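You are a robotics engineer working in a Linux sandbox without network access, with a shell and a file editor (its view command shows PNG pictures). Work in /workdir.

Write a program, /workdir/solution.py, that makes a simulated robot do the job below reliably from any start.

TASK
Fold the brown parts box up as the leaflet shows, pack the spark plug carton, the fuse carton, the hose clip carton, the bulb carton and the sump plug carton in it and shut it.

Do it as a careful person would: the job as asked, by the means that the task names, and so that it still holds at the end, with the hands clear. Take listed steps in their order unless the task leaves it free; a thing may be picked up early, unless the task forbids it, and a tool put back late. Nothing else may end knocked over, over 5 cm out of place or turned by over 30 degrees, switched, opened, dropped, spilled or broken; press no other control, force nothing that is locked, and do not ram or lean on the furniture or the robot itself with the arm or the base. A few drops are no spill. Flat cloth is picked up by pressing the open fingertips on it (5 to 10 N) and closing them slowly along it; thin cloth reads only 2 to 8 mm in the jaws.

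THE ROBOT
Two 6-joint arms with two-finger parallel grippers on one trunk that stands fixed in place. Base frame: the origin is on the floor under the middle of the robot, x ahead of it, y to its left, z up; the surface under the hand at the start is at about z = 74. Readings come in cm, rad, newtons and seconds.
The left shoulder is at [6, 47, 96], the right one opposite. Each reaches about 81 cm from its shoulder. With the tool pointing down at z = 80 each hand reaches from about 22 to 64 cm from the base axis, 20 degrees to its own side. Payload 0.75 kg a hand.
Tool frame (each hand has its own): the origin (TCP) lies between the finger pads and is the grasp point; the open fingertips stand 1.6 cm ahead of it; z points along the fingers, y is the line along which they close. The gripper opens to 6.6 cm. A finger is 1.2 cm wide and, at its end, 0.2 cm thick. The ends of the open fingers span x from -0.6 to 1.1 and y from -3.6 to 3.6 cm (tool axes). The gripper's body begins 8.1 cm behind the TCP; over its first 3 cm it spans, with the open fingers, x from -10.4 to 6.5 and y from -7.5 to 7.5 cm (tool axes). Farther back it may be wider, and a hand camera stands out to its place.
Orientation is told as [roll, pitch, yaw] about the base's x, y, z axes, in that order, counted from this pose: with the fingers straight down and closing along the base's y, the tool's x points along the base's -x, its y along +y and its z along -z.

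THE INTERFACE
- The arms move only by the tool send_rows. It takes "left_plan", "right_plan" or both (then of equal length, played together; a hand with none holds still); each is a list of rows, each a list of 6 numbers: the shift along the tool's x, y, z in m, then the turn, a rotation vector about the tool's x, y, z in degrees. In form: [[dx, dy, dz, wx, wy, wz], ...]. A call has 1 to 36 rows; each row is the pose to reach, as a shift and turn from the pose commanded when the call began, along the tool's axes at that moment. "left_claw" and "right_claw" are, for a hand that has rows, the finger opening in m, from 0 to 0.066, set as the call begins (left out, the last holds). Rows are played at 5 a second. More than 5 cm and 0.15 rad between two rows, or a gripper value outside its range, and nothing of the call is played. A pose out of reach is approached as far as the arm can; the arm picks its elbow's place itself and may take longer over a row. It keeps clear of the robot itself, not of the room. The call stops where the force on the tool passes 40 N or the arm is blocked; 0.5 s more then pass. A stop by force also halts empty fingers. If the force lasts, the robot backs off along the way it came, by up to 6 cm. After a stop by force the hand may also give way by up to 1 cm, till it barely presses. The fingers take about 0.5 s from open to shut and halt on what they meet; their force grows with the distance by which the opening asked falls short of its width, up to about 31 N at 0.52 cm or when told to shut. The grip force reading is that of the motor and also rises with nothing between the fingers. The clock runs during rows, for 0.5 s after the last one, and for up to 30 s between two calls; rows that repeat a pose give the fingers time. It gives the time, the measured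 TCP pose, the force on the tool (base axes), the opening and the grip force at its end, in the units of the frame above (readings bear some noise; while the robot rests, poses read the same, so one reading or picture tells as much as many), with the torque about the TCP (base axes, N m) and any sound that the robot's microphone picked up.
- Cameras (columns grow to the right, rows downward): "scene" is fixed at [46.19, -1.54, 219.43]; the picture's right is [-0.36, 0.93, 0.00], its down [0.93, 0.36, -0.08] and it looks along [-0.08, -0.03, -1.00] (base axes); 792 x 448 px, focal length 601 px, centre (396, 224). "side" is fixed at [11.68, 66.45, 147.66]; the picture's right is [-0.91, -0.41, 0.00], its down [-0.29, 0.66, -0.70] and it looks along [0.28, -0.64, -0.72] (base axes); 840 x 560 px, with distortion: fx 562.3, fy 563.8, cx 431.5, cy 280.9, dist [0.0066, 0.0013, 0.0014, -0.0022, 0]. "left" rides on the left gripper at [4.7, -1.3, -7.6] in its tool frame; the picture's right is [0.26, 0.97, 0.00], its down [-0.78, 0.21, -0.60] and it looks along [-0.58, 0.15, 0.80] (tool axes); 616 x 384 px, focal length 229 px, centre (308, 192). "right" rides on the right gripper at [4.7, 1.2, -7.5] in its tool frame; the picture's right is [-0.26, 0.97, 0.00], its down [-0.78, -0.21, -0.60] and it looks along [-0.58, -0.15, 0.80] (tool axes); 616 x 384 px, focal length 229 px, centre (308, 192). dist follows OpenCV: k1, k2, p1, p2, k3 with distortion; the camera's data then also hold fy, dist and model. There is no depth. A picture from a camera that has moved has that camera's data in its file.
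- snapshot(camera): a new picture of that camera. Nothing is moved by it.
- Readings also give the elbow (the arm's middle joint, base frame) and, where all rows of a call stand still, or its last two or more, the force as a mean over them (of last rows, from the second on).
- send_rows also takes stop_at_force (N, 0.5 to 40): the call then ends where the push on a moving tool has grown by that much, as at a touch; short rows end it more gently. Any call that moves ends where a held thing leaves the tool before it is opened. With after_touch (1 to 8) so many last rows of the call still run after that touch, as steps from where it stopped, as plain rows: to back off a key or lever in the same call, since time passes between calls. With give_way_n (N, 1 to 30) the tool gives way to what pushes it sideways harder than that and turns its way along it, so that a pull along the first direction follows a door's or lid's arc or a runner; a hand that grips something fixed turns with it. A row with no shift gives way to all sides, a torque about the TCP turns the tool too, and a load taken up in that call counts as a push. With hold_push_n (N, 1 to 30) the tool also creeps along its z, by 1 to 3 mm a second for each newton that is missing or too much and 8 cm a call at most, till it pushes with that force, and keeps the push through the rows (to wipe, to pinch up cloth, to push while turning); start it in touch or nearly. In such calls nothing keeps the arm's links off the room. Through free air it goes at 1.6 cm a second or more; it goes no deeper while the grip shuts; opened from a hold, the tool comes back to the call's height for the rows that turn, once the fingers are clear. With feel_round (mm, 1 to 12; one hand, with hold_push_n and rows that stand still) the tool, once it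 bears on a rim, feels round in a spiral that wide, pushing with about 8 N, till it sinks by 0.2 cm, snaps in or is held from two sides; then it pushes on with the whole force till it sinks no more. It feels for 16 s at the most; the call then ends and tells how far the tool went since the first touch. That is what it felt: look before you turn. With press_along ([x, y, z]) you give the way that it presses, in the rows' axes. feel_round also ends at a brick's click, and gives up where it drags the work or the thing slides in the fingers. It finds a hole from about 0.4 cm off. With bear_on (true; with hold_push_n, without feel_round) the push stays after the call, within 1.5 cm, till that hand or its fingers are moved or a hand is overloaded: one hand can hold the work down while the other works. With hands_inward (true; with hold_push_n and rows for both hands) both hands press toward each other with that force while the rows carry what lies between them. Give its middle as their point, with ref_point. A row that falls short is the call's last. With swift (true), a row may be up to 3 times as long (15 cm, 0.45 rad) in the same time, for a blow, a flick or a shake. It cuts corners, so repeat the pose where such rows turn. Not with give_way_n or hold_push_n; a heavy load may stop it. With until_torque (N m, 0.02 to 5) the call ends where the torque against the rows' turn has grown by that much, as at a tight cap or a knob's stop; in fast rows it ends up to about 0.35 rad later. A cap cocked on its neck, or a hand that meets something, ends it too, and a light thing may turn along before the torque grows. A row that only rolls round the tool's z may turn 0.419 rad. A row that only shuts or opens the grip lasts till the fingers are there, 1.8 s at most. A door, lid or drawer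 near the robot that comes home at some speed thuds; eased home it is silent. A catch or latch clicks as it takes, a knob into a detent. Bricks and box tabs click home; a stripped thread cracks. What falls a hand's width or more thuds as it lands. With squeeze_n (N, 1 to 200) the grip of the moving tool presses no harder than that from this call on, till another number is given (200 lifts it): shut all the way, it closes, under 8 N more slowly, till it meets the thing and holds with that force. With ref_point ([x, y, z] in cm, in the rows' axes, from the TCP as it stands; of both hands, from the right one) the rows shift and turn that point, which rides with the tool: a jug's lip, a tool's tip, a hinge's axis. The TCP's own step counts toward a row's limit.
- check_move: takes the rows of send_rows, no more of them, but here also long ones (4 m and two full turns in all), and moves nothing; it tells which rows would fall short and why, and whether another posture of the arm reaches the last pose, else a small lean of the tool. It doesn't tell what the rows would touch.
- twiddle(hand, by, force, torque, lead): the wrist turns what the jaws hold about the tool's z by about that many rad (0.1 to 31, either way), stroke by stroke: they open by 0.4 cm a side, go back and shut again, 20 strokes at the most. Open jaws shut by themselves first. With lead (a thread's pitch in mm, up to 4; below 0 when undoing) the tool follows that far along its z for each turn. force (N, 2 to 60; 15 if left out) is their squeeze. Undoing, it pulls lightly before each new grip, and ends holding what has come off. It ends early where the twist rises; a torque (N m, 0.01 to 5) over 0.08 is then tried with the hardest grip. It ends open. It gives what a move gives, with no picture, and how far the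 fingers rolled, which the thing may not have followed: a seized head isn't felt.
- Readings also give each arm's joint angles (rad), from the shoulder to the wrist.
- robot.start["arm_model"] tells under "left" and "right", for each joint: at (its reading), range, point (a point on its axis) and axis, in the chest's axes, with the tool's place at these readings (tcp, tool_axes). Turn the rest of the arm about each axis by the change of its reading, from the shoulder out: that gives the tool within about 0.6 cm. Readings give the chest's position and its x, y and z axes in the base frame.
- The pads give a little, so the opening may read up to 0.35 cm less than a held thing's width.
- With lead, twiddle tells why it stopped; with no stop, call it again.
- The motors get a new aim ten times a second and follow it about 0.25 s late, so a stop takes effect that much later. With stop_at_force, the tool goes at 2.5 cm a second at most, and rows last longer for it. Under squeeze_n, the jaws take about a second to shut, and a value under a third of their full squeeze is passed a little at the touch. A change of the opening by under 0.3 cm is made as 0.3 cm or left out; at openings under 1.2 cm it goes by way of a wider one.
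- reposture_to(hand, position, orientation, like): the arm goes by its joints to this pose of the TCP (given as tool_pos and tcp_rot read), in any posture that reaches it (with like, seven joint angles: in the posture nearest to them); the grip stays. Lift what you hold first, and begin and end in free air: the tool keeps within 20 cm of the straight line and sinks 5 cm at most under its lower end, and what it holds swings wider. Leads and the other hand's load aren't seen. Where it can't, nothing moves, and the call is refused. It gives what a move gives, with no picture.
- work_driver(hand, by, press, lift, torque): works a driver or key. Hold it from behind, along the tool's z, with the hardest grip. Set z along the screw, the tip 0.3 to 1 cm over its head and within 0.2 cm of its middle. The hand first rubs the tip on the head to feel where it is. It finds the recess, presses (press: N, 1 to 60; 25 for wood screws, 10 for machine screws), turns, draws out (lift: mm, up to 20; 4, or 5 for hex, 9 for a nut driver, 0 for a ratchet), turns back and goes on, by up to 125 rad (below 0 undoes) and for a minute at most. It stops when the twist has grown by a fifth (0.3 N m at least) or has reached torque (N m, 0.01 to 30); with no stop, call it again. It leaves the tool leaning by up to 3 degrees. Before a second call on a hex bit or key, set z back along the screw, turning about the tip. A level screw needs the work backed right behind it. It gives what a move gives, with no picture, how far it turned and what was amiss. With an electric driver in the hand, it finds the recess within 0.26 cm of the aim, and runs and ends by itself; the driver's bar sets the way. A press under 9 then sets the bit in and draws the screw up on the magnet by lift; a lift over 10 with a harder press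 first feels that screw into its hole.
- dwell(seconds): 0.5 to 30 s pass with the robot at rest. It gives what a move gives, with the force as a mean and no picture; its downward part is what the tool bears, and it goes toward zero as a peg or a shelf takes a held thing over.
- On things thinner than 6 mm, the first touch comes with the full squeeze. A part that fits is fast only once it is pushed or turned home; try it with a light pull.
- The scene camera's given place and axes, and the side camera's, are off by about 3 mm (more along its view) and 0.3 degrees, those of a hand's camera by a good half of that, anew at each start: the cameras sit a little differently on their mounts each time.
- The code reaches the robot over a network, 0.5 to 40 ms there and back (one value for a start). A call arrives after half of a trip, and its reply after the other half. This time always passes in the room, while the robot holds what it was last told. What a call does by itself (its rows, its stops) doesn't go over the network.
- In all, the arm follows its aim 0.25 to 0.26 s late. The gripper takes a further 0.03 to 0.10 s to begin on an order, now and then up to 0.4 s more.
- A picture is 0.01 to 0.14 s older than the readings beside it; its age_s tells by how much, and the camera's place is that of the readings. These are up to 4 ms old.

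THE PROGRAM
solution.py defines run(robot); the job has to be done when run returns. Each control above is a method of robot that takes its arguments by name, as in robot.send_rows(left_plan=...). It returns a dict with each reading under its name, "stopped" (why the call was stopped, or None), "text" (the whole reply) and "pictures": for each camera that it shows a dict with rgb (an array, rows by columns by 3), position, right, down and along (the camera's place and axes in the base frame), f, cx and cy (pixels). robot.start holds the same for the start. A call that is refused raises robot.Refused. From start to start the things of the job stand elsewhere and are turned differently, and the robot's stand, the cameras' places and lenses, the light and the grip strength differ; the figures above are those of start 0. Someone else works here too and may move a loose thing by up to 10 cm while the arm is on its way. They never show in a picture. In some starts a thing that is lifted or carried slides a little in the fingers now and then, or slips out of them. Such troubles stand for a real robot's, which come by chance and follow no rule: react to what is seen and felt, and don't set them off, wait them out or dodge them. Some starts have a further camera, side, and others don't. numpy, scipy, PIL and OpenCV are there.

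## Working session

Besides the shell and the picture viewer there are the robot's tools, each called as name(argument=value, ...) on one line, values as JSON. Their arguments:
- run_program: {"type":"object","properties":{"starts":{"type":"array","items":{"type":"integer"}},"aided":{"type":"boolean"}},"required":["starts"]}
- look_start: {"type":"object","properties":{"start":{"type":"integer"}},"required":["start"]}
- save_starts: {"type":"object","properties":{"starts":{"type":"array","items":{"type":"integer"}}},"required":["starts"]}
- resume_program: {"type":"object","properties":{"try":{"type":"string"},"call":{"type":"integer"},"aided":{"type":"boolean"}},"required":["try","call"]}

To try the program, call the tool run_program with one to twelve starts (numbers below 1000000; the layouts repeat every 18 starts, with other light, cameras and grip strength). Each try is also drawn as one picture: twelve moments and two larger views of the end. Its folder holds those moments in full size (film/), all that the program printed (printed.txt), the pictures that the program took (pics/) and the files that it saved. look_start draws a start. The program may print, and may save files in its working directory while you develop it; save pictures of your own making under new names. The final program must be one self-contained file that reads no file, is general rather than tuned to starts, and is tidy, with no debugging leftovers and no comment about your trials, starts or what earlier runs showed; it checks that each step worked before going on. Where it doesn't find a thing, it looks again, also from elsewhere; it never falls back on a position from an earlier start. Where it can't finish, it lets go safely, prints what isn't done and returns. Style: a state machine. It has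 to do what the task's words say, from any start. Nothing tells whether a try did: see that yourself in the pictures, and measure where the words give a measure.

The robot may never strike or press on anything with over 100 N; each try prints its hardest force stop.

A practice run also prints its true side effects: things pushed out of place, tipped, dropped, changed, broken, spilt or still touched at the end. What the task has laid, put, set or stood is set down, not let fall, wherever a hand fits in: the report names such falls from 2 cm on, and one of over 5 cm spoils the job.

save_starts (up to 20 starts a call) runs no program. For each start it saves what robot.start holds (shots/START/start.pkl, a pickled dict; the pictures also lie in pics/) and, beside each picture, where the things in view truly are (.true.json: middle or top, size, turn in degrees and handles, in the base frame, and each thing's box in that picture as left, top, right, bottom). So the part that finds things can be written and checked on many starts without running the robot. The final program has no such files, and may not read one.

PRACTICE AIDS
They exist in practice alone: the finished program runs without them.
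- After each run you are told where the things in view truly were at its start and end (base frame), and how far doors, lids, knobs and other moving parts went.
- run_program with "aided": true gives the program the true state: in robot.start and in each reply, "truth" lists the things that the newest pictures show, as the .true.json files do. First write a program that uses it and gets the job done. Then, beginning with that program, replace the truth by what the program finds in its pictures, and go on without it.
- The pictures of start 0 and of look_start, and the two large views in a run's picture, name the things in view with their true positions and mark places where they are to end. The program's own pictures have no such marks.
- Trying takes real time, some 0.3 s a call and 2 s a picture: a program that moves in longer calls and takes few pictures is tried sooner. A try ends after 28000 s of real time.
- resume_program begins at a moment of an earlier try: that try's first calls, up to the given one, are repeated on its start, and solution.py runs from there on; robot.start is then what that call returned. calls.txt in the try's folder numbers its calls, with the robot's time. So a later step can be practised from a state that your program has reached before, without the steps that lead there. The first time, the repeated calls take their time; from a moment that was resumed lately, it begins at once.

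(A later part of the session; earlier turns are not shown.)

View /workdir/dev/v.png

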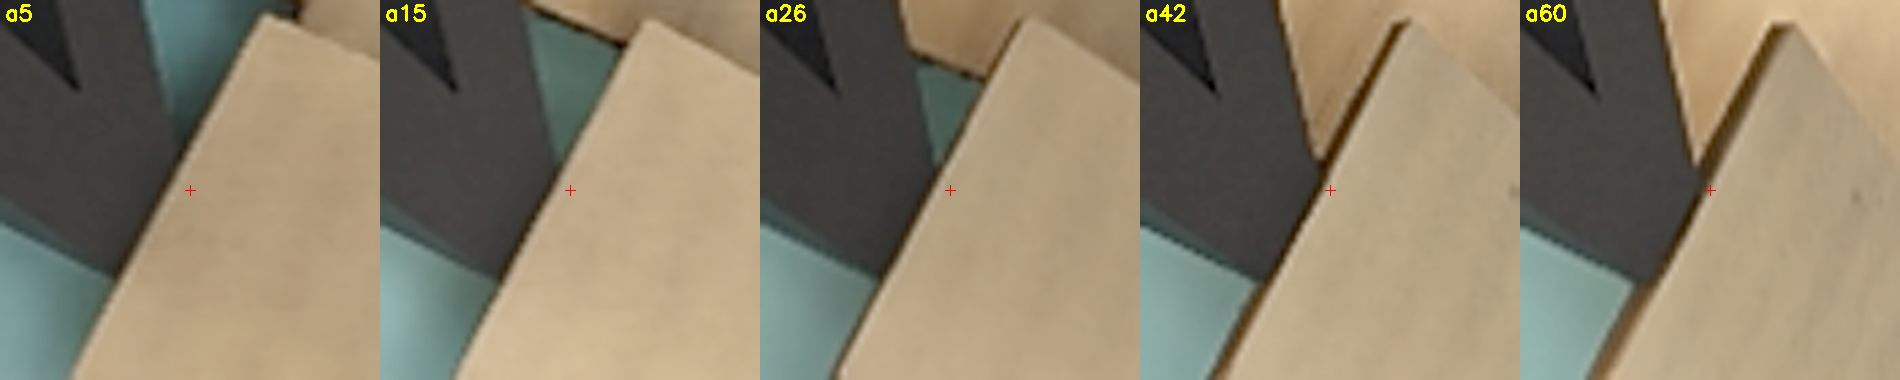

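```bash
cd /workdir; ls; ls dev runs; wc -l dev/*.py; cat dev/core.py
```

```text
dev
pics
runs
shots
solution.py
start0
dev:
__pycache__
coll.py
core.py
dry.py
grip.py
job.py
kin.py
lib0.py
lib1.py
mosaic.pkl
mosaic.py
ortho.py
ov0.png
ov1.png
overview.py
p1.py
parts.py
show.py
side0.png
t1.py
t2.py
t3.py
t4.py
t5.py
t6.py
t7.py
v.png
vis1.py
wrap.py

runs:
002_start9
003_start9
004_start2
005_start2
006_start14
007_start2
008_start2
009_start2
010_start2
011_start2
012_start2
013_start2
014_start2
015_start2
016_start2
017_start2
   25 dev/coll.py
  195 dev/core.py
   35 dev/dry.py
   20 dev/grip.py
   91 dev/job.py
   16 dev/kin.py
   29 dev/lib0.py
   66 dev/lib1.py
   62 dev/mosaic.py
   18 dev/ortho.py
   17 dev/overview.py
   18 dev/p1.py
   15 dev/parts.py
   16 dev/show.py
   16 dev/t1.py
   10 dev/t2.py
   39 dev/t3.py
   13 dev/t4.py
   14 dev/t5.py
    9 dev/t6.py
   20 dev/t7.py
  117 dev/vis1.py
   10 dev/wrap.py
  871 total
from vis1 import *
import sys
from scipy.optimize import least_squares
UP=np.array([0,0,1.])
def fmt(v,n=1): return ' '.join(f'{x:.{n}f}' for x in v)
def slerp(A,B,s): return A@Rot.from_rotvec(Rot.from_matrix(A.T@B).as_rotvec()*s).as_matrix()
def angle(A,B): return Rot.from_matrix(A.T@B).magnitude()
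def jac(h,q,off=(.25,0,1.6)):
    g=-1 if h=='left' else 1
    p,R,e,w=fk(h,q); p=p+R@off; R1=Rz(g*q[0]); R3=R1@Ry(q[1]+q[2]); R4=R3@Rz(g*q[3])
    ax=np.array([g*UP,R1[:,1],R1[:,1],g*R3[:,2],R4[:,1],g*R[:,2]]); at=np.array([SH[h],SH[h],e,w,w,w])
    return np.cross(ax,p-at).T/100,ax,at
def weight(h,q):
    p,R,e,w=fk(h,q); _,ax,at=jac(h,q); G=np.zeros(6)
    for m,c,n in ((1.2,e,2),(.9,w,3),(.9,p-R[:,2]*12-R[:,0],6)): G[:n]+=m*.098*np.cross(ax[:n],c-at[:n])[:,2]
    return G
SAG=np.array([0,.00185,.0015,.01,.0035,.0]); HY0=np.array([.0045,.002,.007,.003,.0025,.003]); HY1=np.array([0,.001,0,0,0,0])
KP=np.array([43,265,227,30,80,20.])
class Arm:
    def __init__(s,h,r):
        s.h=h; s.dq=np.zeros(6); s.t=np.zeros(3); s.w=np.zeros(3); s.gap=r[h+'_finger_gap']
        s.update(r); s.cmd=s.read; s.qc=s.q.copy(); s.qd=s.q.copy(); s.goal=s.pose; s.bias=np.zeros(6); s.dir=np.zeros(6); s.push=np.zeros(3)
    def update(s,r):
        s.read=(np.array(r[s.h+'_tool_pos']),rpy2R(r[s.h+'_tcp_rot'])); j=joints(r,s.h); q=ik(s.h,*s.read,near=j)
        s.q=j if q is None or np.abs(q-j).max()>.004 else (q+j)/2
        s.F=np.array(r[s.h+'_ft_force']); s.opening=r[s.h+'_finger_gap']
    def lag(s,q,d):
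        G=weight(s.h,q); return SAG*G+d*(HY0+HY1*abs(G))
    def aim(s,q,push):
        s.dir=np.clip(s.dir+(q-s.qd)/.002,-1,1); s.qd=q
        return q+s.lag(q,s.dir)+s.bias+jac(s.h,q)[0].T@push/KP
    def true(s,q):
        p,R=fk(s.h,q+s.dq)[:2]; return p+R@s.t,R@Rot.from_rotvec(s.w).as_matrix()
    @property
    def pose(s): return s.true(s.q)
    def solve(s,p,R,near):
        R=R@Rot.from_rotvec(-s.w).as_matrix(); q=ik(s.h,p-R@s.t,R,near+s.dq)
        if q is None: raise Exception(f'reach {s.h} {p}')
        q=q-s.dq
        if (q<LIM[:,0]).any() or (q>LIM[:,1]).any(): raise Exception(f'limit {s.h} {q}')
        return q
class Rig:
    def __init__(s,robot):
        s.r=robot; s.last=robot.start; s.log=[]; s.arm={h:Arm(h,s.last) for h in HANDS}; s.n=0
        s.c=np.zeros(3); s.B=np.eye(3); s.ang={}
    def snap(s,cam,tag='',say=True):
        r=s.r.snapshot(camera=cam); s.n+=1
        s.log.append(dict(tag=tag,cam=cam,pic=r['pictures'][cam],truth=r.get('truth'),state={k:v for k,v in s.last.items() if k not in('pictures','truth')},pose={h:s.arm[h].pose for h in HANDS},n=s.n))
        pickle.dump(s.log[-1],open('log.pkl','ab'))
        if r.get('truth') and say:
            b,ang,T=truth_box(r['truth']); s.ang.update(ang)
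            print(f'[{s.n}] {tag} {cam}',b and f"{fmt(b['centre'])} {b['yaw']:.0f} {b['tilt']}",' '.join(f'{k}={v}' for k,v in ang.items() if abs(v)>1.5))
        return r
    def truth_pose(s,r):
        b,ang,T=truth_box(r['truth']); yaw=np.radians(b['yaw']); s.c=np.array([*b['centre'][:2],74.0]); s.B=Rz(yaw)
        if 'brown parts box lid flap' in T and 'brown parts box inner wall' in T and max(map(abs,ang.values()))<1:
            d=np.array(T['brown parts box lid flap']['centre'])-T['brown parts box inner wall']['centre']; s.B=Rz(math.atan2(d[1],d[0])-np.pi/2)
    def sync(s):
        for h in HANDS:
            A=s.arm[h]; p=[27,42 if h=='left' else -42,104.]
            s.last=s.r.reposture_to(hand=h,position=p,orientation=[0,0,0]); s.n+=1
            A.update(s.last); A.cmd=(np.array(p),R0); A.qc=ik(h,*A.cmd,A.q); A.qd=A.q.copy(); A.goal=A.pose; print(A.read[0],A.qc-A.q)
    def play(s,Q,claw=None,say=True,push=None,learn=False,**kw):
        """Q: hand -> list of wanted joint vectors (reading space), one per row"""
        n=max(len(q) for q in Q.values()); Q={h:list(q)+[q[-1]]*(n-len(q)) for h,q in Q.items()}
        rows={h:[] for h in Q}; prev={h:s.arm[h].qc for h in Q}; q0={h:s.arm[h].q for h in Q}
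        for h in Q:
            A=s.arm[h]; f=s.B@np.array(push[h],float) if push and h in push else A.push
            Q[h]=[A.aim(q,A.push+(f-A.push)*min(1,(k+1)/min(n,3))) for k,q in enumerate(Q[h])]; A.push=f
        for k in range(n):
            m=1
            while True:
                P={h:[fk(h,prev[h]+(Q[h][k]-prev[h])*i/m)[:2] for i in range(m+1)] for h in Q}
                if all(np.linalg.norm(a[0]-b[0])<4.5 and angle(a[1],b[1])<.145 for p in P.values() for a,b in zip(p,p[1:])): break
                m+=1
            for h in Q: rows[h]+=[(prev[h]+(Q[h][k]-prev[h])*i/m,P[h][i]) for i in range(1,m+1)]; prev[h]=Q[h][k]
        n=len(rows[next(iter(Q))])
        for k in range(0,n,36):
            a={}
            for h in Q:
                A=s.arm[h]; p0,Ra=A.cmd
                a[h+'_plan']=[[float(z) for z in np.r_[Ra.T@(p-p0)/100,Rot.from_matrix(Ra.T@R).as_rotvec(degrees=True)]] for q,(p,R) in rows[h][k:k+36]]
                A.qc,A.cmd=rows[h][k:k+36][-1]
                if claw and h in claw and k==0: a[h+'_claw']=claw[h]/100; A.gap=claw[h]
            s.last=s.r.send_rows(**a,**kw); s.n+=1
            for A in s.arm.values(): A.update(s.last)
            extra=[l for l in s.last['text'].split('\n') if not l.startswith(('left','right','chest','clock','stops so'))]
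            if extra: print('   !!',extra)
            if s.last['stopped']:
                for h in Q: A=s.arm[h]; A.qd=A.q.copy(); A.qc=A.q+A.lag(A.q,0); A.cmd=fk(h,A.qc)[:2]
                break
        for h in Q:
            A=s.arm[h]; p,R=A.pose; pc,Rc=A.true(A.qd)
            pickle.dump(dict(n=s.n,h=h,qc=A.qc,qd=A.qd,q=A.q,q0=q0[h],dir=A.dir,F=A.F,M=s.last[h+'_moment'],push=A.push),open('data.pkl','ab'))
            if learn:
                m=(abs(A.q-q0[h])>.004)&(abs(A.dir)>.9); A.bias[m]+=.8*(A.qd-A.q)[m]
            if say: print(f'({s.n}) {h[0]}',fmt(s.B.T@(p+R@[.25,0,1.6]-s.c)),'off',fmt(s.B.T@(p+R[:,2]*1.6-pc-Rc[:,2]*1.6),2),'F',fmt(s.B.T@A.F,0),f'g{A.opening:.1f}',flush=True)
        s.keep()
    def jgo(s,goals,hold=1,**kw):
        Q={}; n=1
        for h,(p,R) in goals.items():
            A=s.arm[h]; Q[h]=A.solve(p,R,A.qd); A.goal=(p,R); P=[fk(h,A.qd+(Q[h]-A.qd)*i/8)[:2] for i in range(9)]
            n=max([n]+[math.ceil(8*max(np.linalg.norm(a[0]-b[0])/3.5,angle(a[1],b[1])/.125)) for a,b in zip(P,P[1:])])
        s.play({h:[s.arm[h].qd+(q-s.arm[h].qd)*min(1,i/n) for i in range(1,n+1+hold)] for h,q in Q.items()},**kw)
    def settle(s,hs,tol=.12,tries=3,**kw):
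        for k in range(tries):
            bad=[h for h in hs if np.linalg.norm(s.arm[h].pose[0]-s.arm[h].goal[0])>tol]
            if not bad: return
            Q={}
            for h in bad:
                A=s.arm[h]; e=A.qd-A.q; same=e*A.dir>0; A.bias[same]+=e[same]; flip=~same&(abs(e)>.0012); A.bias[flip]+=e[flip]*.7; A.dir[flip]=np.sign(e[flip]); Q[h]=[A.qd]*2
            s.play(Q,**kw)
    def path(s,paths,step=1.0,astep=.1,hold=0,**kw):
        Q={}
        for h,P in paths.items():
            A=s.arm[h]; q=A.qd; Q[h]=[]; a=A.goal
            for b in P:
                m=max(1,math.ceil(np.linalg.norm(b[0]-a[0])/step),math.ceil(angle(a[1],b[1])/astep))
                for i in range(1,m+1):
                    q=A.solve(a[0]+(b[0]-a[0])*i/m,slerp(a[1],b[1],i/m),q); Q[h].append(q)
                a=b
            A.goal=a; Q[h]+=Q[h][-1:]*hold
        s.play(Q,**kw)
    def tip(s,pt,R,y=0.,x=.25,z=1.6,h=None):
        if h: s.arm[h].pt=[x,y,z]
        Rw=s.B@R; return s.c+s.B@np.array(pt,float)-Rw@[x,y,z],Rw
    def park(s,hs=HANDS,**kw): s.jgo({h:(np.array([27,42 if h=='left' else -42,102.]),R0) for h in hs},**kw)
    def calibrate(s):
        for h,g in (('left',1),('right',-1)):
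            A=s.arm[h]; obs=[]
            for d,tilt,side,roll in (((-3,10,15),.3,0,0),((2,8,10),.5,.4,70),((-6,6,10),.0,-.4,-70),((-3,2,10),.6,-.3,-20),((-4,14,11),.0,.3,30)):
                p=s.c+np.array(d)*[1,g,1]; out=unit(np.r_[(p-SH[h])[:2],0]); z=unit(-UP+out*tilt+np.cross(UP,out)*side*g)
                s.jgo({h:(p,frame(z,x=rotv(UP,roll*g)@-out))},say=False); v=View(s.snap(h,'cal',False)['pictures'][h]); p,R=A.read
                f=fit_cam(v,{},s.B.T@(v.p-s.c),s.B.T@v.R,s.B.T@(p-s.c),2,10)
                if f and f['n']>.5*f['tot']: obs.append((A.q,p,R,s.B@f['x'][:3],s.B@f['x'][3:]))
            def res(x):
                out=[]
                for q,p,R,dp,dr in obs:
                    a,b=fk(h,q+x[:6])[:2]; a=a+b@x[6:9]+x[12:15]; b=b@Rot.from_rotvec(x[9:12]).as_matrix()
                    out.append(np.r_[a-p-dp,np.degrees(Rot.from_matrix(b@R.T).as_rotvec()-dr)])
                return np.r_[(np.array(out)/[.06,.06,.06,.25,.25,.25]).ravel(),x/np.r_[[.03]*6,[.5]*3,[.05]*3,[.05]*3]]
            x=least_squares(res,np.zeros(15)).x; A.dq=x[:6]; A.w=x[9:12]; A.t=x[6:9]
            print(h,len(obs),'rms %.2f'%np.sqrt((res(x)**2).mean()),np.degrees(x[:6]),x[6:9],np.degrees(x[9:12]),x[12:])
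            s.park([h],say=False)
    def keep(s): pickle.dump((s.n,(s.arm,s.c,s.B,s.ang,s.n)),open('states.pkl','ab'))
    def resume(s,run,n):
        import glob
        f=open(glob.glob(f'/workdir/runs/{run:03d}_*/states.pkl')[0],'rb')
        while True:
            try: k,st=pickle.load(f)
            except EOFError: break
            if k<=n: s.arm,s.c,s.B,s.ang,_=st
        s.n=n
    def dwell(s,t):
        s.last=s.r.dwell(seconds=t); s.n+=1
        for A in s.arm.values(): A.update(s.last)
        s.keep()
    def follow(s,r):
        b,ang,T=truth_box(r['truth']); s.c=np.array([*b['centre'][:2],74.0]); y=np.radians(b['yaw'])
        if abs((y-math.atan2(s.B[1,0],s.B[0,0])+np.pi)%(2*np.pi)-np.pi)>.012: s.B=Rz(y)
        s.keep()
    def save(s,name):
        pickle.dump((s.arm,s.c,s.B,s.ang,s.n),open(f'{name}.state','wb')); print('== saved',name,'at call',s.n,flush=True)
    def load(s,path):
        s.arm,s.c,s.B,s.ang,s.n=pickle.load(open(path,'rb'))
def lean(deg,toward,**kw):
    """tool pointing down with its body leaning toward a horizontal direction"""
    return frame(-UP*math.cos(math.radians(deg))-unit(toward)*math.sin(math.radians(deg)),**kw)
def loadlog(run):
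    import glob
    f=open(glob.glob(f'/workdir/runs/{run:03d}_*/log.pkl')[0],'rb'); L=[]
    while True:
        try: L.append(pickle.load(f))
        except EOFError: return L
def cs(a): return math.cos(math.radians(a)),math.sin(math.radians(a))
def ear_axes(sg,s,e,end=-1):
    """u along the ear's hinge (up the side), v along the ear, n its inner normal"""
    (c,sn),(ce,se)=cs(s),cs(e); u=np.array([sg*c,0,sn]); m=np.array([-sg*sn,0,c]); y=np.array([0,end,0.])
    return np.array([sg*10.17,end*7.09,.15]),u,y*ce+m*se,m*ce-y*se
def ear_grip(g,sg,s,e,psi,flip=1,pin=(3.6,2.3)):
    o,u,v,n=ear_axes(sg,s,e); c,sn=cs(psi); R=frame(-(v*c+u*sn),x=flip*(u*c-v*sn))
    return g.tip(o+u*pin[0]+v*pin[1],R,z=.3)
def fold(g,h,pose,way,angles,f=0,fmax=15,tol=.25,step=.6,extra=None,say=True):
    """follow pose(a), learning the force along way(a)"""
    A=g.arm[h]; angles=list(angles); k=0; a0=angles.pop(0)
    for a in angles+[angles[-1]]*4:
        t=way(a); g.path({h:[pose(b) for b in np.linspace(a0,a,2+int(abs(a-a0)/8))[1:]]},step=step,hold=int(a==a0),push={h:f*t+(0 if extra is None else extra)},say=say); a0=a
        tw=g.B@t; J=jac(h,A.q)[0]; c=100*tw@J@(J.T@tw/KP); p,R=A.pose; err=(A.goal[0]+A.goal[1][:,2]*1.6-p-R[:,2]*1.6)@tw
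        if say: print(f'   a{a:.0f} f{f:.1f} e{err:.2f}')
        if a==angles[-1] and (abs(err)<tol or f>=fmax): break
        f=float(np.clip(f+np.clip(err/c,-3,3),-3,fmax))
    return f
def ear_pose(g,sg,s,lam=38,flip=1,pin=(3.6,2.4),back=0,off=0):
    c,sn=cs(lam); z=np.array([0,sn,-c]); e=math.degrees(math.atan(cs(s)[0]*c/sn)); o,u,v,n=ear_axes(sg,s,e)
    return g.tip(o+u*pin[0]+v*pin[1]-z*back-n*off,frame(z,y=-n*sg*flip),z=.3)
```

```bash
cd /workdir; cat dev/job.py; cat solution.py; cat dev/wrap.py
```

```text
from core import *
X,Y=np.array([1.,0,0]),np.array([0,1.,0])
def tilt(deg,toward):
    c,s=cs(deg); return -UP*c-unit(toward)*s
class Job(Rig):
    F,K='left','right'
    def at(s,pt,z,x,finger=None,gap=6.6,depth=1.6):
        """pose that brings a fingertip (the one on the side `finger`; else the point between them) to pt"""
        R=frame(s.B@z,x=s.B@np.array(x,float)); y=0 if finger is None else gap/2*np.sign(R[:,1]@(s.B@finger))
        return s.c+s.B@np.array(pt,float)-R@[.25,y,depth],R
    def up(s,h,dz,**kw): p,R=s.arm[h].goal; s.path({h:[(p+UP*dz,R)]},step=2.5,say=False,**kw)
    def back(s,h,d,**kw): p,R=s.arm[h].goal; s.path({h:[(p-R[:,2]*d,R)]},step=2.5,say=False,**kw)
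    def relax(s,h,**kw): s.path({h:[s.arm[h].goal]},hold=2,push={h:[0,0,0]},say=False,**kw)
    def reach(s,h,pose,above,gap,**kw):
        A=s.arm[h]; A.bias[:]=0
        s.jgo({h:(pose[0]+UP*above,pose[1])},claw={h:gap},say=False,hold=0)
        s.path({h:[pose]},step=2,hold=1,learn=True,say=False); s.settle([h],say=False,**kw)
    def hold(s,h,x,y,force=22,lam=30,toward=None,xd=X,above=8,z=.3):
        zd=tilt(lam,(Y if h==s.K else -Y) if toward is None else toward)
        s.reach(h,s.at([x,y,z+1.2],zd,xd),above,0,tol=.3)
        s.path({h:[s.at([x,y,z+.25],zd,xd)]},hold=1,step=.3,say=False)
        s.path({h:[s.at([x,y,z+.25],zd,xd)]},hold=2,push={h:[0,0,-force]})
    def unhold(s,h,dz=9): s.relax(h); s.up(h,dz)
    def look(s,h,tag=''):
        r=s.snap(h,tag)
        if not r or h not in HANDS: return
        A=s.arm[h]; v=View(r['pictures'][h]); (p0,Ra),(p,R)=A.read,A.pose; D=R@Ra.T; eye=p+D@(v.p-p0); Rc=D@v.R
        b=truth_box(r['truth'])[0]
        if b and np.linalg.norm(s.c[:2]-b['centre'][:2])>1: s.follow(r)
        f=fit_cam(v,s.ang,s.B.T@(eye-s.c),s.B.T@Rc,s.B.T@(eye-s.c),.5,2,ranges=(20,12,8,5,4,3))
        if not f: print('    no fit'); return
        e,Rb=f['cam']; M=Rc@Rb.T; c=eye-M@e; yaw=math.atan2(M[1,0],M[0,0])
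        if np.linalg.norm(c-s.c)>.25: print('    fit',f['n'],f['tot'],'%.2f'%f['rms'],fmt(c,2),'%.1f'%np.degrees(yaw))
        if f['n']>60 and abs(c[2]-74)<.4: s.c=np.r_[c[:2],74]; s.B=Rz(yaw); s.keep()
    def drag(s,c,yaw,force=8):
        pts={s.F:np.array([0,-12,.55]),s.K:np.array([0,10,.55])}; R={}
        for h,pt in pts.items():
            out=unit((s.c+s.B@pt-SH[h])*[1,1,0]); R[h]=frame(tilt(22,-out),x=-out)
        T=lambda h,c,B,dz=0:(c+B@pts[h]+UP*dz-R[h]@[.25,0,1.6],R[h])
        s.jgo({h:T(h,s.c,s.B,8) for h in pts},claw={h:0 for h in pts},say=False,hold=0)
        s.path({h:[T(h,s.c,s.B,1)] for h in pts},step=2,hold=1,learn=True,say=False)
        s.path({h:[T(h,s.c,s.B)] for h in pts},step=.3,hold=2,push={h:[0,0,-force] for h in pts})
        y0=math.atan2(s.B[1,0],s.B[0,0]); dy=(yaw-y0+np.pi)%(2*np.pi)-np.pi; c=np.array([*c,74.]); n=12
        P={h:[T(h,s.c+(c-s.c)*k/n,Rz(y0+dy*k/n)) for k in range(n+1)] for h in pts}
        s.path({h:P[h][1:] for h in pts},step=2,hold=1,push={h:s.B.T@(unit(P[h][-1][0]-P[h][-2][0])*.25-UP)*force for h in pts})
        s.c,s.B=c,Rz(yaw)
        s.path({h:[s.arm[h].goal] for h in pts},hold=2,push={h:[0,0,0] for h in pts})
        s.path({h:[T(h,s.c,s.B,12)] for h in pts},step=2.5,say=False)
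    def need(s,name,lo,hi=999):
        if s.ang and not lo<=s.ang[name]<=hi: raise SystemError(f'{name} {s.ang[name]}')
    def lift_ear(s,sg,f=9,top=46):
        F=s.F; z=tilt(15,-Y); T=lambda y,h:s.at([sg*12.8,y,h],z,X,-Y)
        s.reach(F,T(-14,1.2),8,6.6)
        s.path({F:[T(-13.8,.4),T(-13.6,.25),T(-13.1,.25)]},hold=2,step=.2,say=False)
        s.path({F:[T(-13.1,.25)]},hold=2,push={F:[0,f,0]})
        for a in np.linspace(0,top,4)[1:]:
            c,sn=cs(a); s.path({F:[T(-7.09-6*c,.25+6*sn)]},step=.2,push={F:[0,f*c,-f*sn]})
        s.relax(F); s.path({F:[T(-15,5.5)]},say=False); s.look(F,'ear'); s.need('fear'+'+-'[sg<0],12)
    def ear_pose(s,sg,a,lam=38,pin=(3.7,1.6),back=0):
        c,sn=cs(lam); z=tilt(lam,-Y); e=math.degrees(math.atan(cs(a)[0]*c/sn)); o,u,v,n=ear_axes(sg,a,e)
        return s.at(o+u*pin[0]+v*pin[1]-z*back,z,np.cross(n,z)*-1,depth=1.2)
    def raise_side(s,sg):
        F=s.F; z=tilt(38,-Y); P=lambda a,**k:s.ear_pose(sg,a,**k); T=lambda y,h:s.at([sg*13.87,y,h],z,X,-Y,4.6)
        s.path({F:[T(-15,3),T(-14.6,.8)]},claw={F:4.6},hold=1,learn=True,say=False)
        s.path({F:[T(-10.9,.6)]},step=.5)
        s.path({F:[P(0,back=1.3)]},claw={F:1.6},step=.4,hold=1,say=False)
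        s.path({F:[P(0)]},step=.4,hold=1,say=False); s.path({F:[P(0)]},claw={F:0},hold=3)
        way=lambda a:unit(s.B.T@(P(a+1)[0]-P(a-1)[0]))
        for a0,a,f in ((0,15,3),(15,35,4.5),(35,60,4.5),(60,85,3),(85,108,1)):
            s.path({F:[P(b) for b in np.linspace(a0,a,5)[1:]]},step=.5,push={F:f*way(a)})
        s.dwell(4); s.look(F,'raised'); s.need('side'+'+-'[sg<0],90)
        s.relax(F); s.path({F:[P(90)]},claw={F:6.6},hold=1,say=False)
    def crease_side(s,sg,top=146):
        F=s.F; z=tilt(38,-Y); xd=s.B.T@s.arm[F].goal[1][:,0]; u=3.9
        def T(a): c,sn=cs(a); return s.at([sg*(10.17+u*c+.15*sn),-2.5,.5+u*sn-.15*c],z,xd,sg*X)
        way=lambda a:np.array([-sg*cs(a)[1],0,cs(a)[0]])
        s.path({F:[s.at([sg*13.8,-2.5,3.6],z,xd,sg*X)]},say=False)
        s.path({F:[T(90)]},step=.6,push={F:way(90)*2})
        fold(s,F,T,way,[90,110,130,top],3,tol=.1,fmax=20); s.dwell(8); s.look(F,'creased')
        s.path({F:[T(top-10)]},push={F:[0,0,0]},say=False)
        s.path({F:[T(a) for a in np.arange(top-20,65,-10)]},say=False); s.back(F,9); s.look(F,'off')
    def fold_ear(s,h,sg,end,top=140):
        z=tilt(35,end*Y-sg*.35*X); r=4.8
        def T(a,out=0):
            c,sn=cs(a); d=np.array([-sg*sn,end*c,0]); n=np.array([-sg*c,-end*sn,0])
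            return s.at(np.array([sg*10.17,end*7.09,2.])+d*r-n*(.6+out),z,X)
        way=lambda a:np.array([-sg*cs(a)[0],-end*cs(a)[1],0])
        s.reach(h,T(0,2.),8,0,tol=.3)
        s.path({h:[T(a) for a in np.arange(0,91,15)]},step=.8,push={h:way(90)*1}); s.look(h,'90')
        fold(s,h,T,way,[90,120,top],1.5,tol=.15,fmax=6); s.dwell(8); s.look(h,'creased')
        s.path({h:[T(a) for a in np.arange(top-10,55,-15)]},push={h:[0,0,0]},say=False); s.up(h,8); s.look(h,'off')
import sys; sys.path.insert(0,'/workdir/dev')
from wrap import *
@practice
def run(robot):
    g=Job(robot); g.resume(16,37)
    for sg in (1,-1): g.lift_ear(sg); g.raise_side(sg); g.crease_side(sg)
    for sg in (-1,1): g.fold_ear(g.F,sg,-1)
    g.snap('scene'); g.snap('side')
from job import *
import traceback
def practice(body):
    def run(robot):
        sys.stdout=open('out.txt','w',buffering=1); t0=time.time()
        try: body(robot)
        except SystemError as e: print('ABORT',e)
        except Exception: print(traceback.format_exc()[-700:])
        print('real %.0f'%(time.time()-t0))
    return run
```

```bash
cd /workdir; cat dev/lib1.py; cat dev/vis1.py
```

```text
import numpy as np, cv2, math, os, pickle, time, json
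from scipy.spatial.transform import Rotation as Rot
np.set_printoptions(suppress=True,precision=2,linewidth=200)
R0=np.diag([-1.,1.,-1.])
HANDS=('left','right')
SH={'left':np.array([6,47,96.]),'right':np.array([6,-47,96.])}
LIM=np.array([[-3.054,3.054],[-1.815,1.222],[0.035,3.107],[-3.054,3.054],[-1.833,2.199],[-3.054,3.054]])
def rpy2R(r): return Rot.from_euler('xyz',r).as_matrix()@R0
def unit(v): v=np.array(v,float); return v/np.linalg.norm(v)
def rotv(v,deg): return Rot.from_rotvec(unit(v)*np.radians(deg)).as_matrix()
def Rz(a): c,s=math.cos(a),math.sin(a); return np.array([[c,-s,0],[s,c,0],[0,0,1]])
def Ry(a): c,s=math.cos(a),math.sin(a); return np.array([[c,0,s],[0,1,0],[-s,0,c]])
def Rx(a): c,s=math.cos(a),math.sin(a); return np.array([[1,0,0],[0,c,-s],[0,s,c]])
def frame(z,x=None,y=None):
    z=unit(z)
    if x is not None: x=unit(np.array(x)-z*(z@x)); y=np.cross(z,x)
    else: y=unit(np.array(y)-z*(z@y)); x=np.cross(y,z)
    return np.column_stack([x,y,z])
def fk(h,q):
    g=-1 if h=='left' else 1
    R=Rz(g*q[0])@Ry(q[1]); e=SH[h]+R@[5.955,0,30]; R=R@Ry(q[2]); w=e+R@[0,0,30]
    R=R@Rz(g*q[3])@Ry(q[4])@Rz(g*q[5])
    return w+R[:,2]*19.97,R,e,w
def ik(h,p,R,near=None):
    g=-1 if h=='left' else 1
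    w=np.array(p)-R[:,2]*19.97-SH[h]; a=math.atan2(w[1],w[0]); r=math.hypot(w[0],w[1]); d=np.linalg.norm(w)
    L1=math.hypot(5.955,30); o=math.atan2(5.955,30); c=(d*d-L1*L1-900)/(2*L1*30)
    if abs(c)>1: return None
    b=math.acos(c); q2=b+o; q1=math.atan2(r,w[2])-math.atan2(30*math.sin(b),L1+30*math.cos(b))-o
    M=(Rz(a)@Ry(q1+q2)).T@R
    q4=math.acos(np.clip(M[2,2],-1,1)); q3=math.atan2(M[1,2],M[0,2]); q5=math.atan2(M[2,1],-M[2,0])
    wrap=lambda x:(x+np.pi)%(2*np.pi)-np.pi
    c=[np.array([g*a,q1,q2,g*q3,q4,g*q5]),np.array([g*a,q1,q2,g*wrap(q3+np.pi),-q4,g*wrap(q5+np.pi)])]
    if near is None: return c[0]
    return min(c,key=lambda q:np.abs(q-near).sum())
def joints(r,h): return np.delete(np.array(r[h+'_joint angles']),2)
class Bot:
    def __init__(s,robot):
        s.r=robot; s.last=robot.start; s.log=[]
        s.cmd={h:s.read(h) for h in HANDS}
    def read(s,h): return np.array(s.last[h+'_tool_pos']),rpy2R(s.last[h+'_tcp_rot'])
    def snap(s,cam,tag=''):
        r=s.r.snapshot(camera=cam)
        s.log.append(dict(tag=tag,cam=cam,pic=r['pictures'][cam],truth=r.get('truth'),state={k:v for k,v in s.last.items() if k not in('pictures','truth')}))
        pickle.dump(s.log,open('log.pkl','wb'))
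        return r
    def go(s,goals,step=3.0,astep=0.12,claw=None,hold=0,**kw):
        n=1
        for h,(p,R) in goals.items():
            p0,Ra=s.cmd[h]
            n=max(n,math.ceil(np.linalg.norm(np.array(p)-p0)/step),math.ceil(Rot.from_matrix(Ra.T@R).magnitude()/astep))
        assert n+hold<=36
        a={}
        for h,(p,R) in goals.items():
            q=ik(h,p,R); assert q is not None,('reach',h,p)
            p0,Ra=s.cmd[h]; d=Ra.T@(np.array(p)-p0)/100; w=Rot.from_matrix(Ra.T@R).as_rotvec(degrees=True)
            a[h+'_plan']=[[float(x) for x in np.r_[d,w]*min(k,n)/n] for k in range(1,n+1+hold)]
            s.cmd[h]=(np.array(p,float),R)
        for h,c in (claw or {}).items(): a[h+'_claw']=c/100
        s.last=s.r.send_rows(**a,**kw)
        for h in goals:
            p,R=s.read(h)
            print(h,'t',s.last['clock'],'cmd',s.cmd[h][0],'err',p-s.cmd[h][0],Rot.from_matrix(R@s.cmd[h][1].T).as_rotvec(degrees=True),'F',s.last[h+'_ft_force'],'gap',s.last[h+'_finger_gap'],s.last['stopped'])
        extra=[l for l in s.last['text'].split('\n') if not l.startswith(('left','right','chest','clock'))]
        if extra: print('   ',extra)
        return s.last
from lib1 import *
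TH=0.3
def mirror(p): return [(-x,y) for x,y in p][::-1]
def whole(p): return p+mirror(p)
def _panels():
    P={}
    P['floor']=(None,None,None,whole([(10.17,-7.42),(10.17,7.42)]))
    P['front']=('floor',(0,-7.42),(-1,0),whole([(10.2,-12.72),(10.2,-7.42)]))
    P['top']=('front',(0,-12.72),(-1,0),whole([(9.85,-13.4),(9.85,-12.72)]))
    P['inner']=('top',(0,-13.4),(-1,0),whole([(3.8,-18.57),(4.0,-18.87),(7.2,-18.87),(7.4,-18.57),(9.62,-18.57),(9.85,-13.4)]))
    P['back']=('floor',(0,7.42),(1,0),whole([(10.2,7.42),(10.2,12.69)]))
    P['lid']=('back',(0,12.69),(1,0),whole([(9.75,12.69),(9.75,26.49)]))
    P['flap']=('lid',(0,26.49),(1,0),whole([(9.2,26.49),(8.05,31.0)]))
    for s,g in (('+',1),('-',-1)):
        m=(lambda p:p) if g>0 else mirror
        P['side'+s]=('floor',(g*10.17,0),(0,-g),m([(10.17,-7.09),(15.48,-7.09),(15.48,7.09),(10.17,7.09)]))
        P['fear'+s]=('side'+s,(0,-7.09),(-1,0),m([(10.48,-13.08),(14.25,-13.08),(15.27,-11.15),(15.27,-7.09),(10.48,-7.09)]))
        P['bear'+s]=('side'+s,(0,7.09),(1,0),m([(10.48,7.09),(15.27,7.09),(15.27,11.15),(14.25,13.08),(10.48,13.08)]))
        P['wing'+s]=('lid',(g*9.69,0),(0,-g),m([(9.69,13.25),(10.64,13.5),(11.3,13.95),(12.19,14.85),(13.3,16.5),(14.2,18.2),(14.2,24.15),(9.69,25.95)]))
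    return {n:dict(parent=a,at=None if b is None else np.array([*b,TH/2]),axis=None if c is None else np.array([*c,0.]),poly=np.array(d)) for n,(a,b,c,d) in P.items()}
PANELS=_panels(); NAMES=list(PANELS)
TRUE={'front':'front wall','top':'wall top','inner':'inner wall','back':'back wall','lid':'lid','flap':'lid flap','side+':'right side','side-':'left side','fear+':'right front ear','fear-':'left front ear','bear+':'right back ear','bear-':'left back ear','wing+':'right lid wing','wing-':'left lid wing'}
def frames(ang):
    F={}
    for n,p in PANELS.items():
        if p['parent'] is None: F[n]=(np.eye(3),np.zeros(3)); continue
        R,t=F[p['parent']]; a=math.radians(ang.get(n,0)); H=Rx(a*p['axis'][0]) if p['axis'][0] else Ry(a*p['axis'][1])
        F[n]=(R@H,t+R@(p['at']-H@p['at']))
    return F
def _samples(step=0.5):
    I,P,T=[],[],[]
    for i,n in enumerate(NAMES):
        poly=PANELS[n]['poly']
        for a,b in zip(poly,np.roll(poly,-1,0)):
            L=np.linalg.norm(b-a); k=int(L/step)
            for j in range(k): I.append(i);P.append(a+(b-a)*(j+.5)/k);T.append((b-a)/L)
    for g in (1,-1):
        for x in np.arange(4.1,7.3,.5):
            I+=[0,0];P+=[(g*x,-6.56),(g*x,-7.08)];T+=[(1,0),(-1,0)]
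    P=np.c_[np.array(P),np.full(len(I),TH/2)];T=np.c_[np.array(T),np.zeros(len(I))]
    return np.array(I),P,T,np.c_[T[:,1],-T[:,0],T[:,2]]
SI,SP,ST,SO=_samples()
def inpoly(poly,p):
    a=poly[None];b=np.roll(poly,-1,0)[None];x=p[:,0,None];y=p[:,1,None]
    with np.errstate(all='ignore'):
        return (((a[...,1]>y)!=(b[...,1]>y))&(x<a[...,0]+(y-a[...,1])*(b[...,0]-a[...,0])/(b[...,1]-a[...,1]))).sum(1)%2==1
def cast(F,eye,P,skip=None):
    """distance ratio to, and index of, the first panel on the rays eye->P"""
    best=np.full(len(P),np.inf);who=np.full(len(P),-1)
    for i,n in enumerate(NAMES):
        R,t=F[n];e=R.T@(eye-t);d=(P-eye)@R
        with np.errstate(all='ignore'): s=(TH/2-e[2])/d[:,2]
        q=e[:2]+s[:,None]*d[:,:2]
        ok=(s>0)&(s<best)&inpoly(PANELS[n]['poly'],q)
        if i==0: ok&=~((abs(abs(q[:,0])-5.6)<1.8)&(abs(q[:,1]+6.82)<.26))
        if skip is not None: ok&=skip!=i
        best[ok]=s[ok];who[ok]=i
    return best,who
class View:
    def __init__(s,pic):
        s.pic=pic; s.p=np.array(pic['position'],float); M=np.column_stack([pic['right'],pic['down'],pic['along']]); s.R=Rot.from_matrix(M).as_matrix()
        im=cv2.GaussianBlur(pic['rgb'].astype(np.float32),(0,0),.6); s.sum=im.sum(2); s.d=im[...,0]-im[...,2]; s.c=s.d/(s.sum+40)
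    def px(s,C):
        k=s.pic; z=np.maximum(C[...,2],.5); x=C[...,0]/z;y=C[...,1]/z
        if 'dist' in k:
            k1,k2,p1,p2,k3=k['dist'];r=x*x+y*y;g=1+r*(k1+r*(k2+r*k3))
            x,y=x*g+2*p1*x*y+p2*(r+2*x*x),y*g+p1*(r+2*y*y)+2*p2*x*y
        return np.stack([x*k['f']+k['cx']-.5,y*k.get('fy',k['f'])+k['cy']-.5],-1)
    def get(s,im,uv): return cv2.remap(im,uv[...,0].astype(np.float32),uv[...,1].astype(np.float32),cv2.INTER_LINEAR,borderMode=cv2.BORDER_CONSTANT,borderValue=0)
def place(F,idx,P,vec=False):
    R=np.array([F[n][0] for n in NAMES])[idx]; out=np.einsum('nij,nj->ni',R,P)
    return out if vec else out+np.array([F[n][1] for n in NAMES])[idx]
def outline(v,F,eye,R):
    """visible silhouette samples; eye,R = camera in the box frame"""
    P=place(F,SI,SP);O=place(F,SI,SO,1);T=place(F,SI,ST,1);N=np.cross(O,T)
    m=np.cross(T,P-eye);m/=np.linalg.norm(m,axis=1)[:,None];m*=np.sign((m*O).sum(1))[:,None]
    side=np.sign((m*N).sum(1)); loc=SP+np.c_[0*side,0*side,side*TH/2*.6]; P=place(F,SI,loc)
    C=(P-eye)@R; uv=v.px(C); h,w=v.c.shape
    ok=(C[:,2]>2)&(uv[:,0]>3)&(uv[:,0]<w-4)&(uv[:,1]>3)&(uv[:,1]<h-4)
    k=np.flatnonzero(ok)
    s,_=cast(F,eye,P[k],SI[k]); k=k[s>1-.6/C[k,2]]
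    s,who=cast(F,eye,P[k]+m[k]*.2); _,who2=cast(F,eye,P[k]+m[k]*.38); k=k[(who<0)&(who2<0)]
    t=v.px((P[k]+T[k]*.05-eye)@R)-uv[k]; n=np.c_[t[:,1],-t[:,0]]; n/=np.linalg.norm(n,axis=1)[:,None]+1e-9
    n*=np.sign(((v.px((P[k]+m[k]*.05-eye)@R)-uv[k])*n).sum(1))[:,None]
    return k,loc[k],uv[k],n
def search(v,uv,n,rng):
    t=np.arange(-rng-4,rng+4.01,.5); g=uv[:,None]+n[:,None]*t[None,:,None]
    c=v.get(v.c,g);d=v.get(v.d,g)
    ok=(c[:,2:-14]>.09)&(np.minimum(c[:,12:-4],c[:,15:-1])<-.035)
    e=np.where(ok,d[:,6:-10]-d[:,10:-6],0); tt=t[8:-8]
    pk=(e>8)&(e>=np.roll(e,1,1))&(e>=np.roll(e,-1,1))
    j=np.argmax(pk*e*np.exp(-(tt/rng)**2),1); i=np.arange(len(j)); good=pk[i,j]
    w=e[i[:,None],np.clip(j[:,None]+np.arange(-2,3),0,len(tt)-1)].clip(0)**2
    return good,tt[j]+.5*(w@np.arange(-2,3))/(w.sum(1)+1e-9)
def fit_cam(v,ang,eye,R,pivot,sp=1.0,sr=5.0,ranges=(40,30,20,12,8,5,4,3)):
    F=frames(ang); x=np.zeros(6); sig=np.r_[[sp]*3,[np.radians(sr)]*3]
    def cam(x):
        D=Rot.from_rotvec(x[3:]).as_matrix(); return pivot+D@(eye-pivot)+x[:3],D@R
    for rng in ranges:
        e,Rc=cam(x); k,loc,uv,n=outline(v,F,e,Rc)
        if len(k)<10: return None
        g,t=search(v,uv,n,rng)
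        if g.sum()<10: return None
        P=place(F,SI[k][g],loc[g]);n=n[g];tgt=uv[g]+n*t[g,None]
        def res(x):
            e,Rc=cam(x); return ((v.px((P-e)@Rc)-tgt)*n).sum(1)
        for it in range(4):
            r=res(x);J=np.stack([(res(x+d)-r)/1e-4 for d in np.eye(6)*1e-4],1)
            sc=max(.7,rng/6);w=1/(1+(r/sc)**2)/sc**2/4
            H=J.T@(J*w[:,None])+np.diag(sig**-2); x=x-np.linalg.solve(H,J.T@(w*r)+x/sig**2)
    r=res(x)
    return dict(x=x,cam=cam(x),n=int((abs(r)<1.5).sum()),tot=len(k),rms=float(np.sqrt(np.mean(r[abs(r)<1.5]**2))),H=H)
def truth_box(truth):
    T={t['name']:t for t in (truth['things'] if isinstance(truth,dict) else truth)}
    b=T.get('brown parts box')
    ang={n:T['brown parts box '+m]['now'] for n,m in TRUE.items() if 'brown parts box '+m in T}
    return b,ang,T
```

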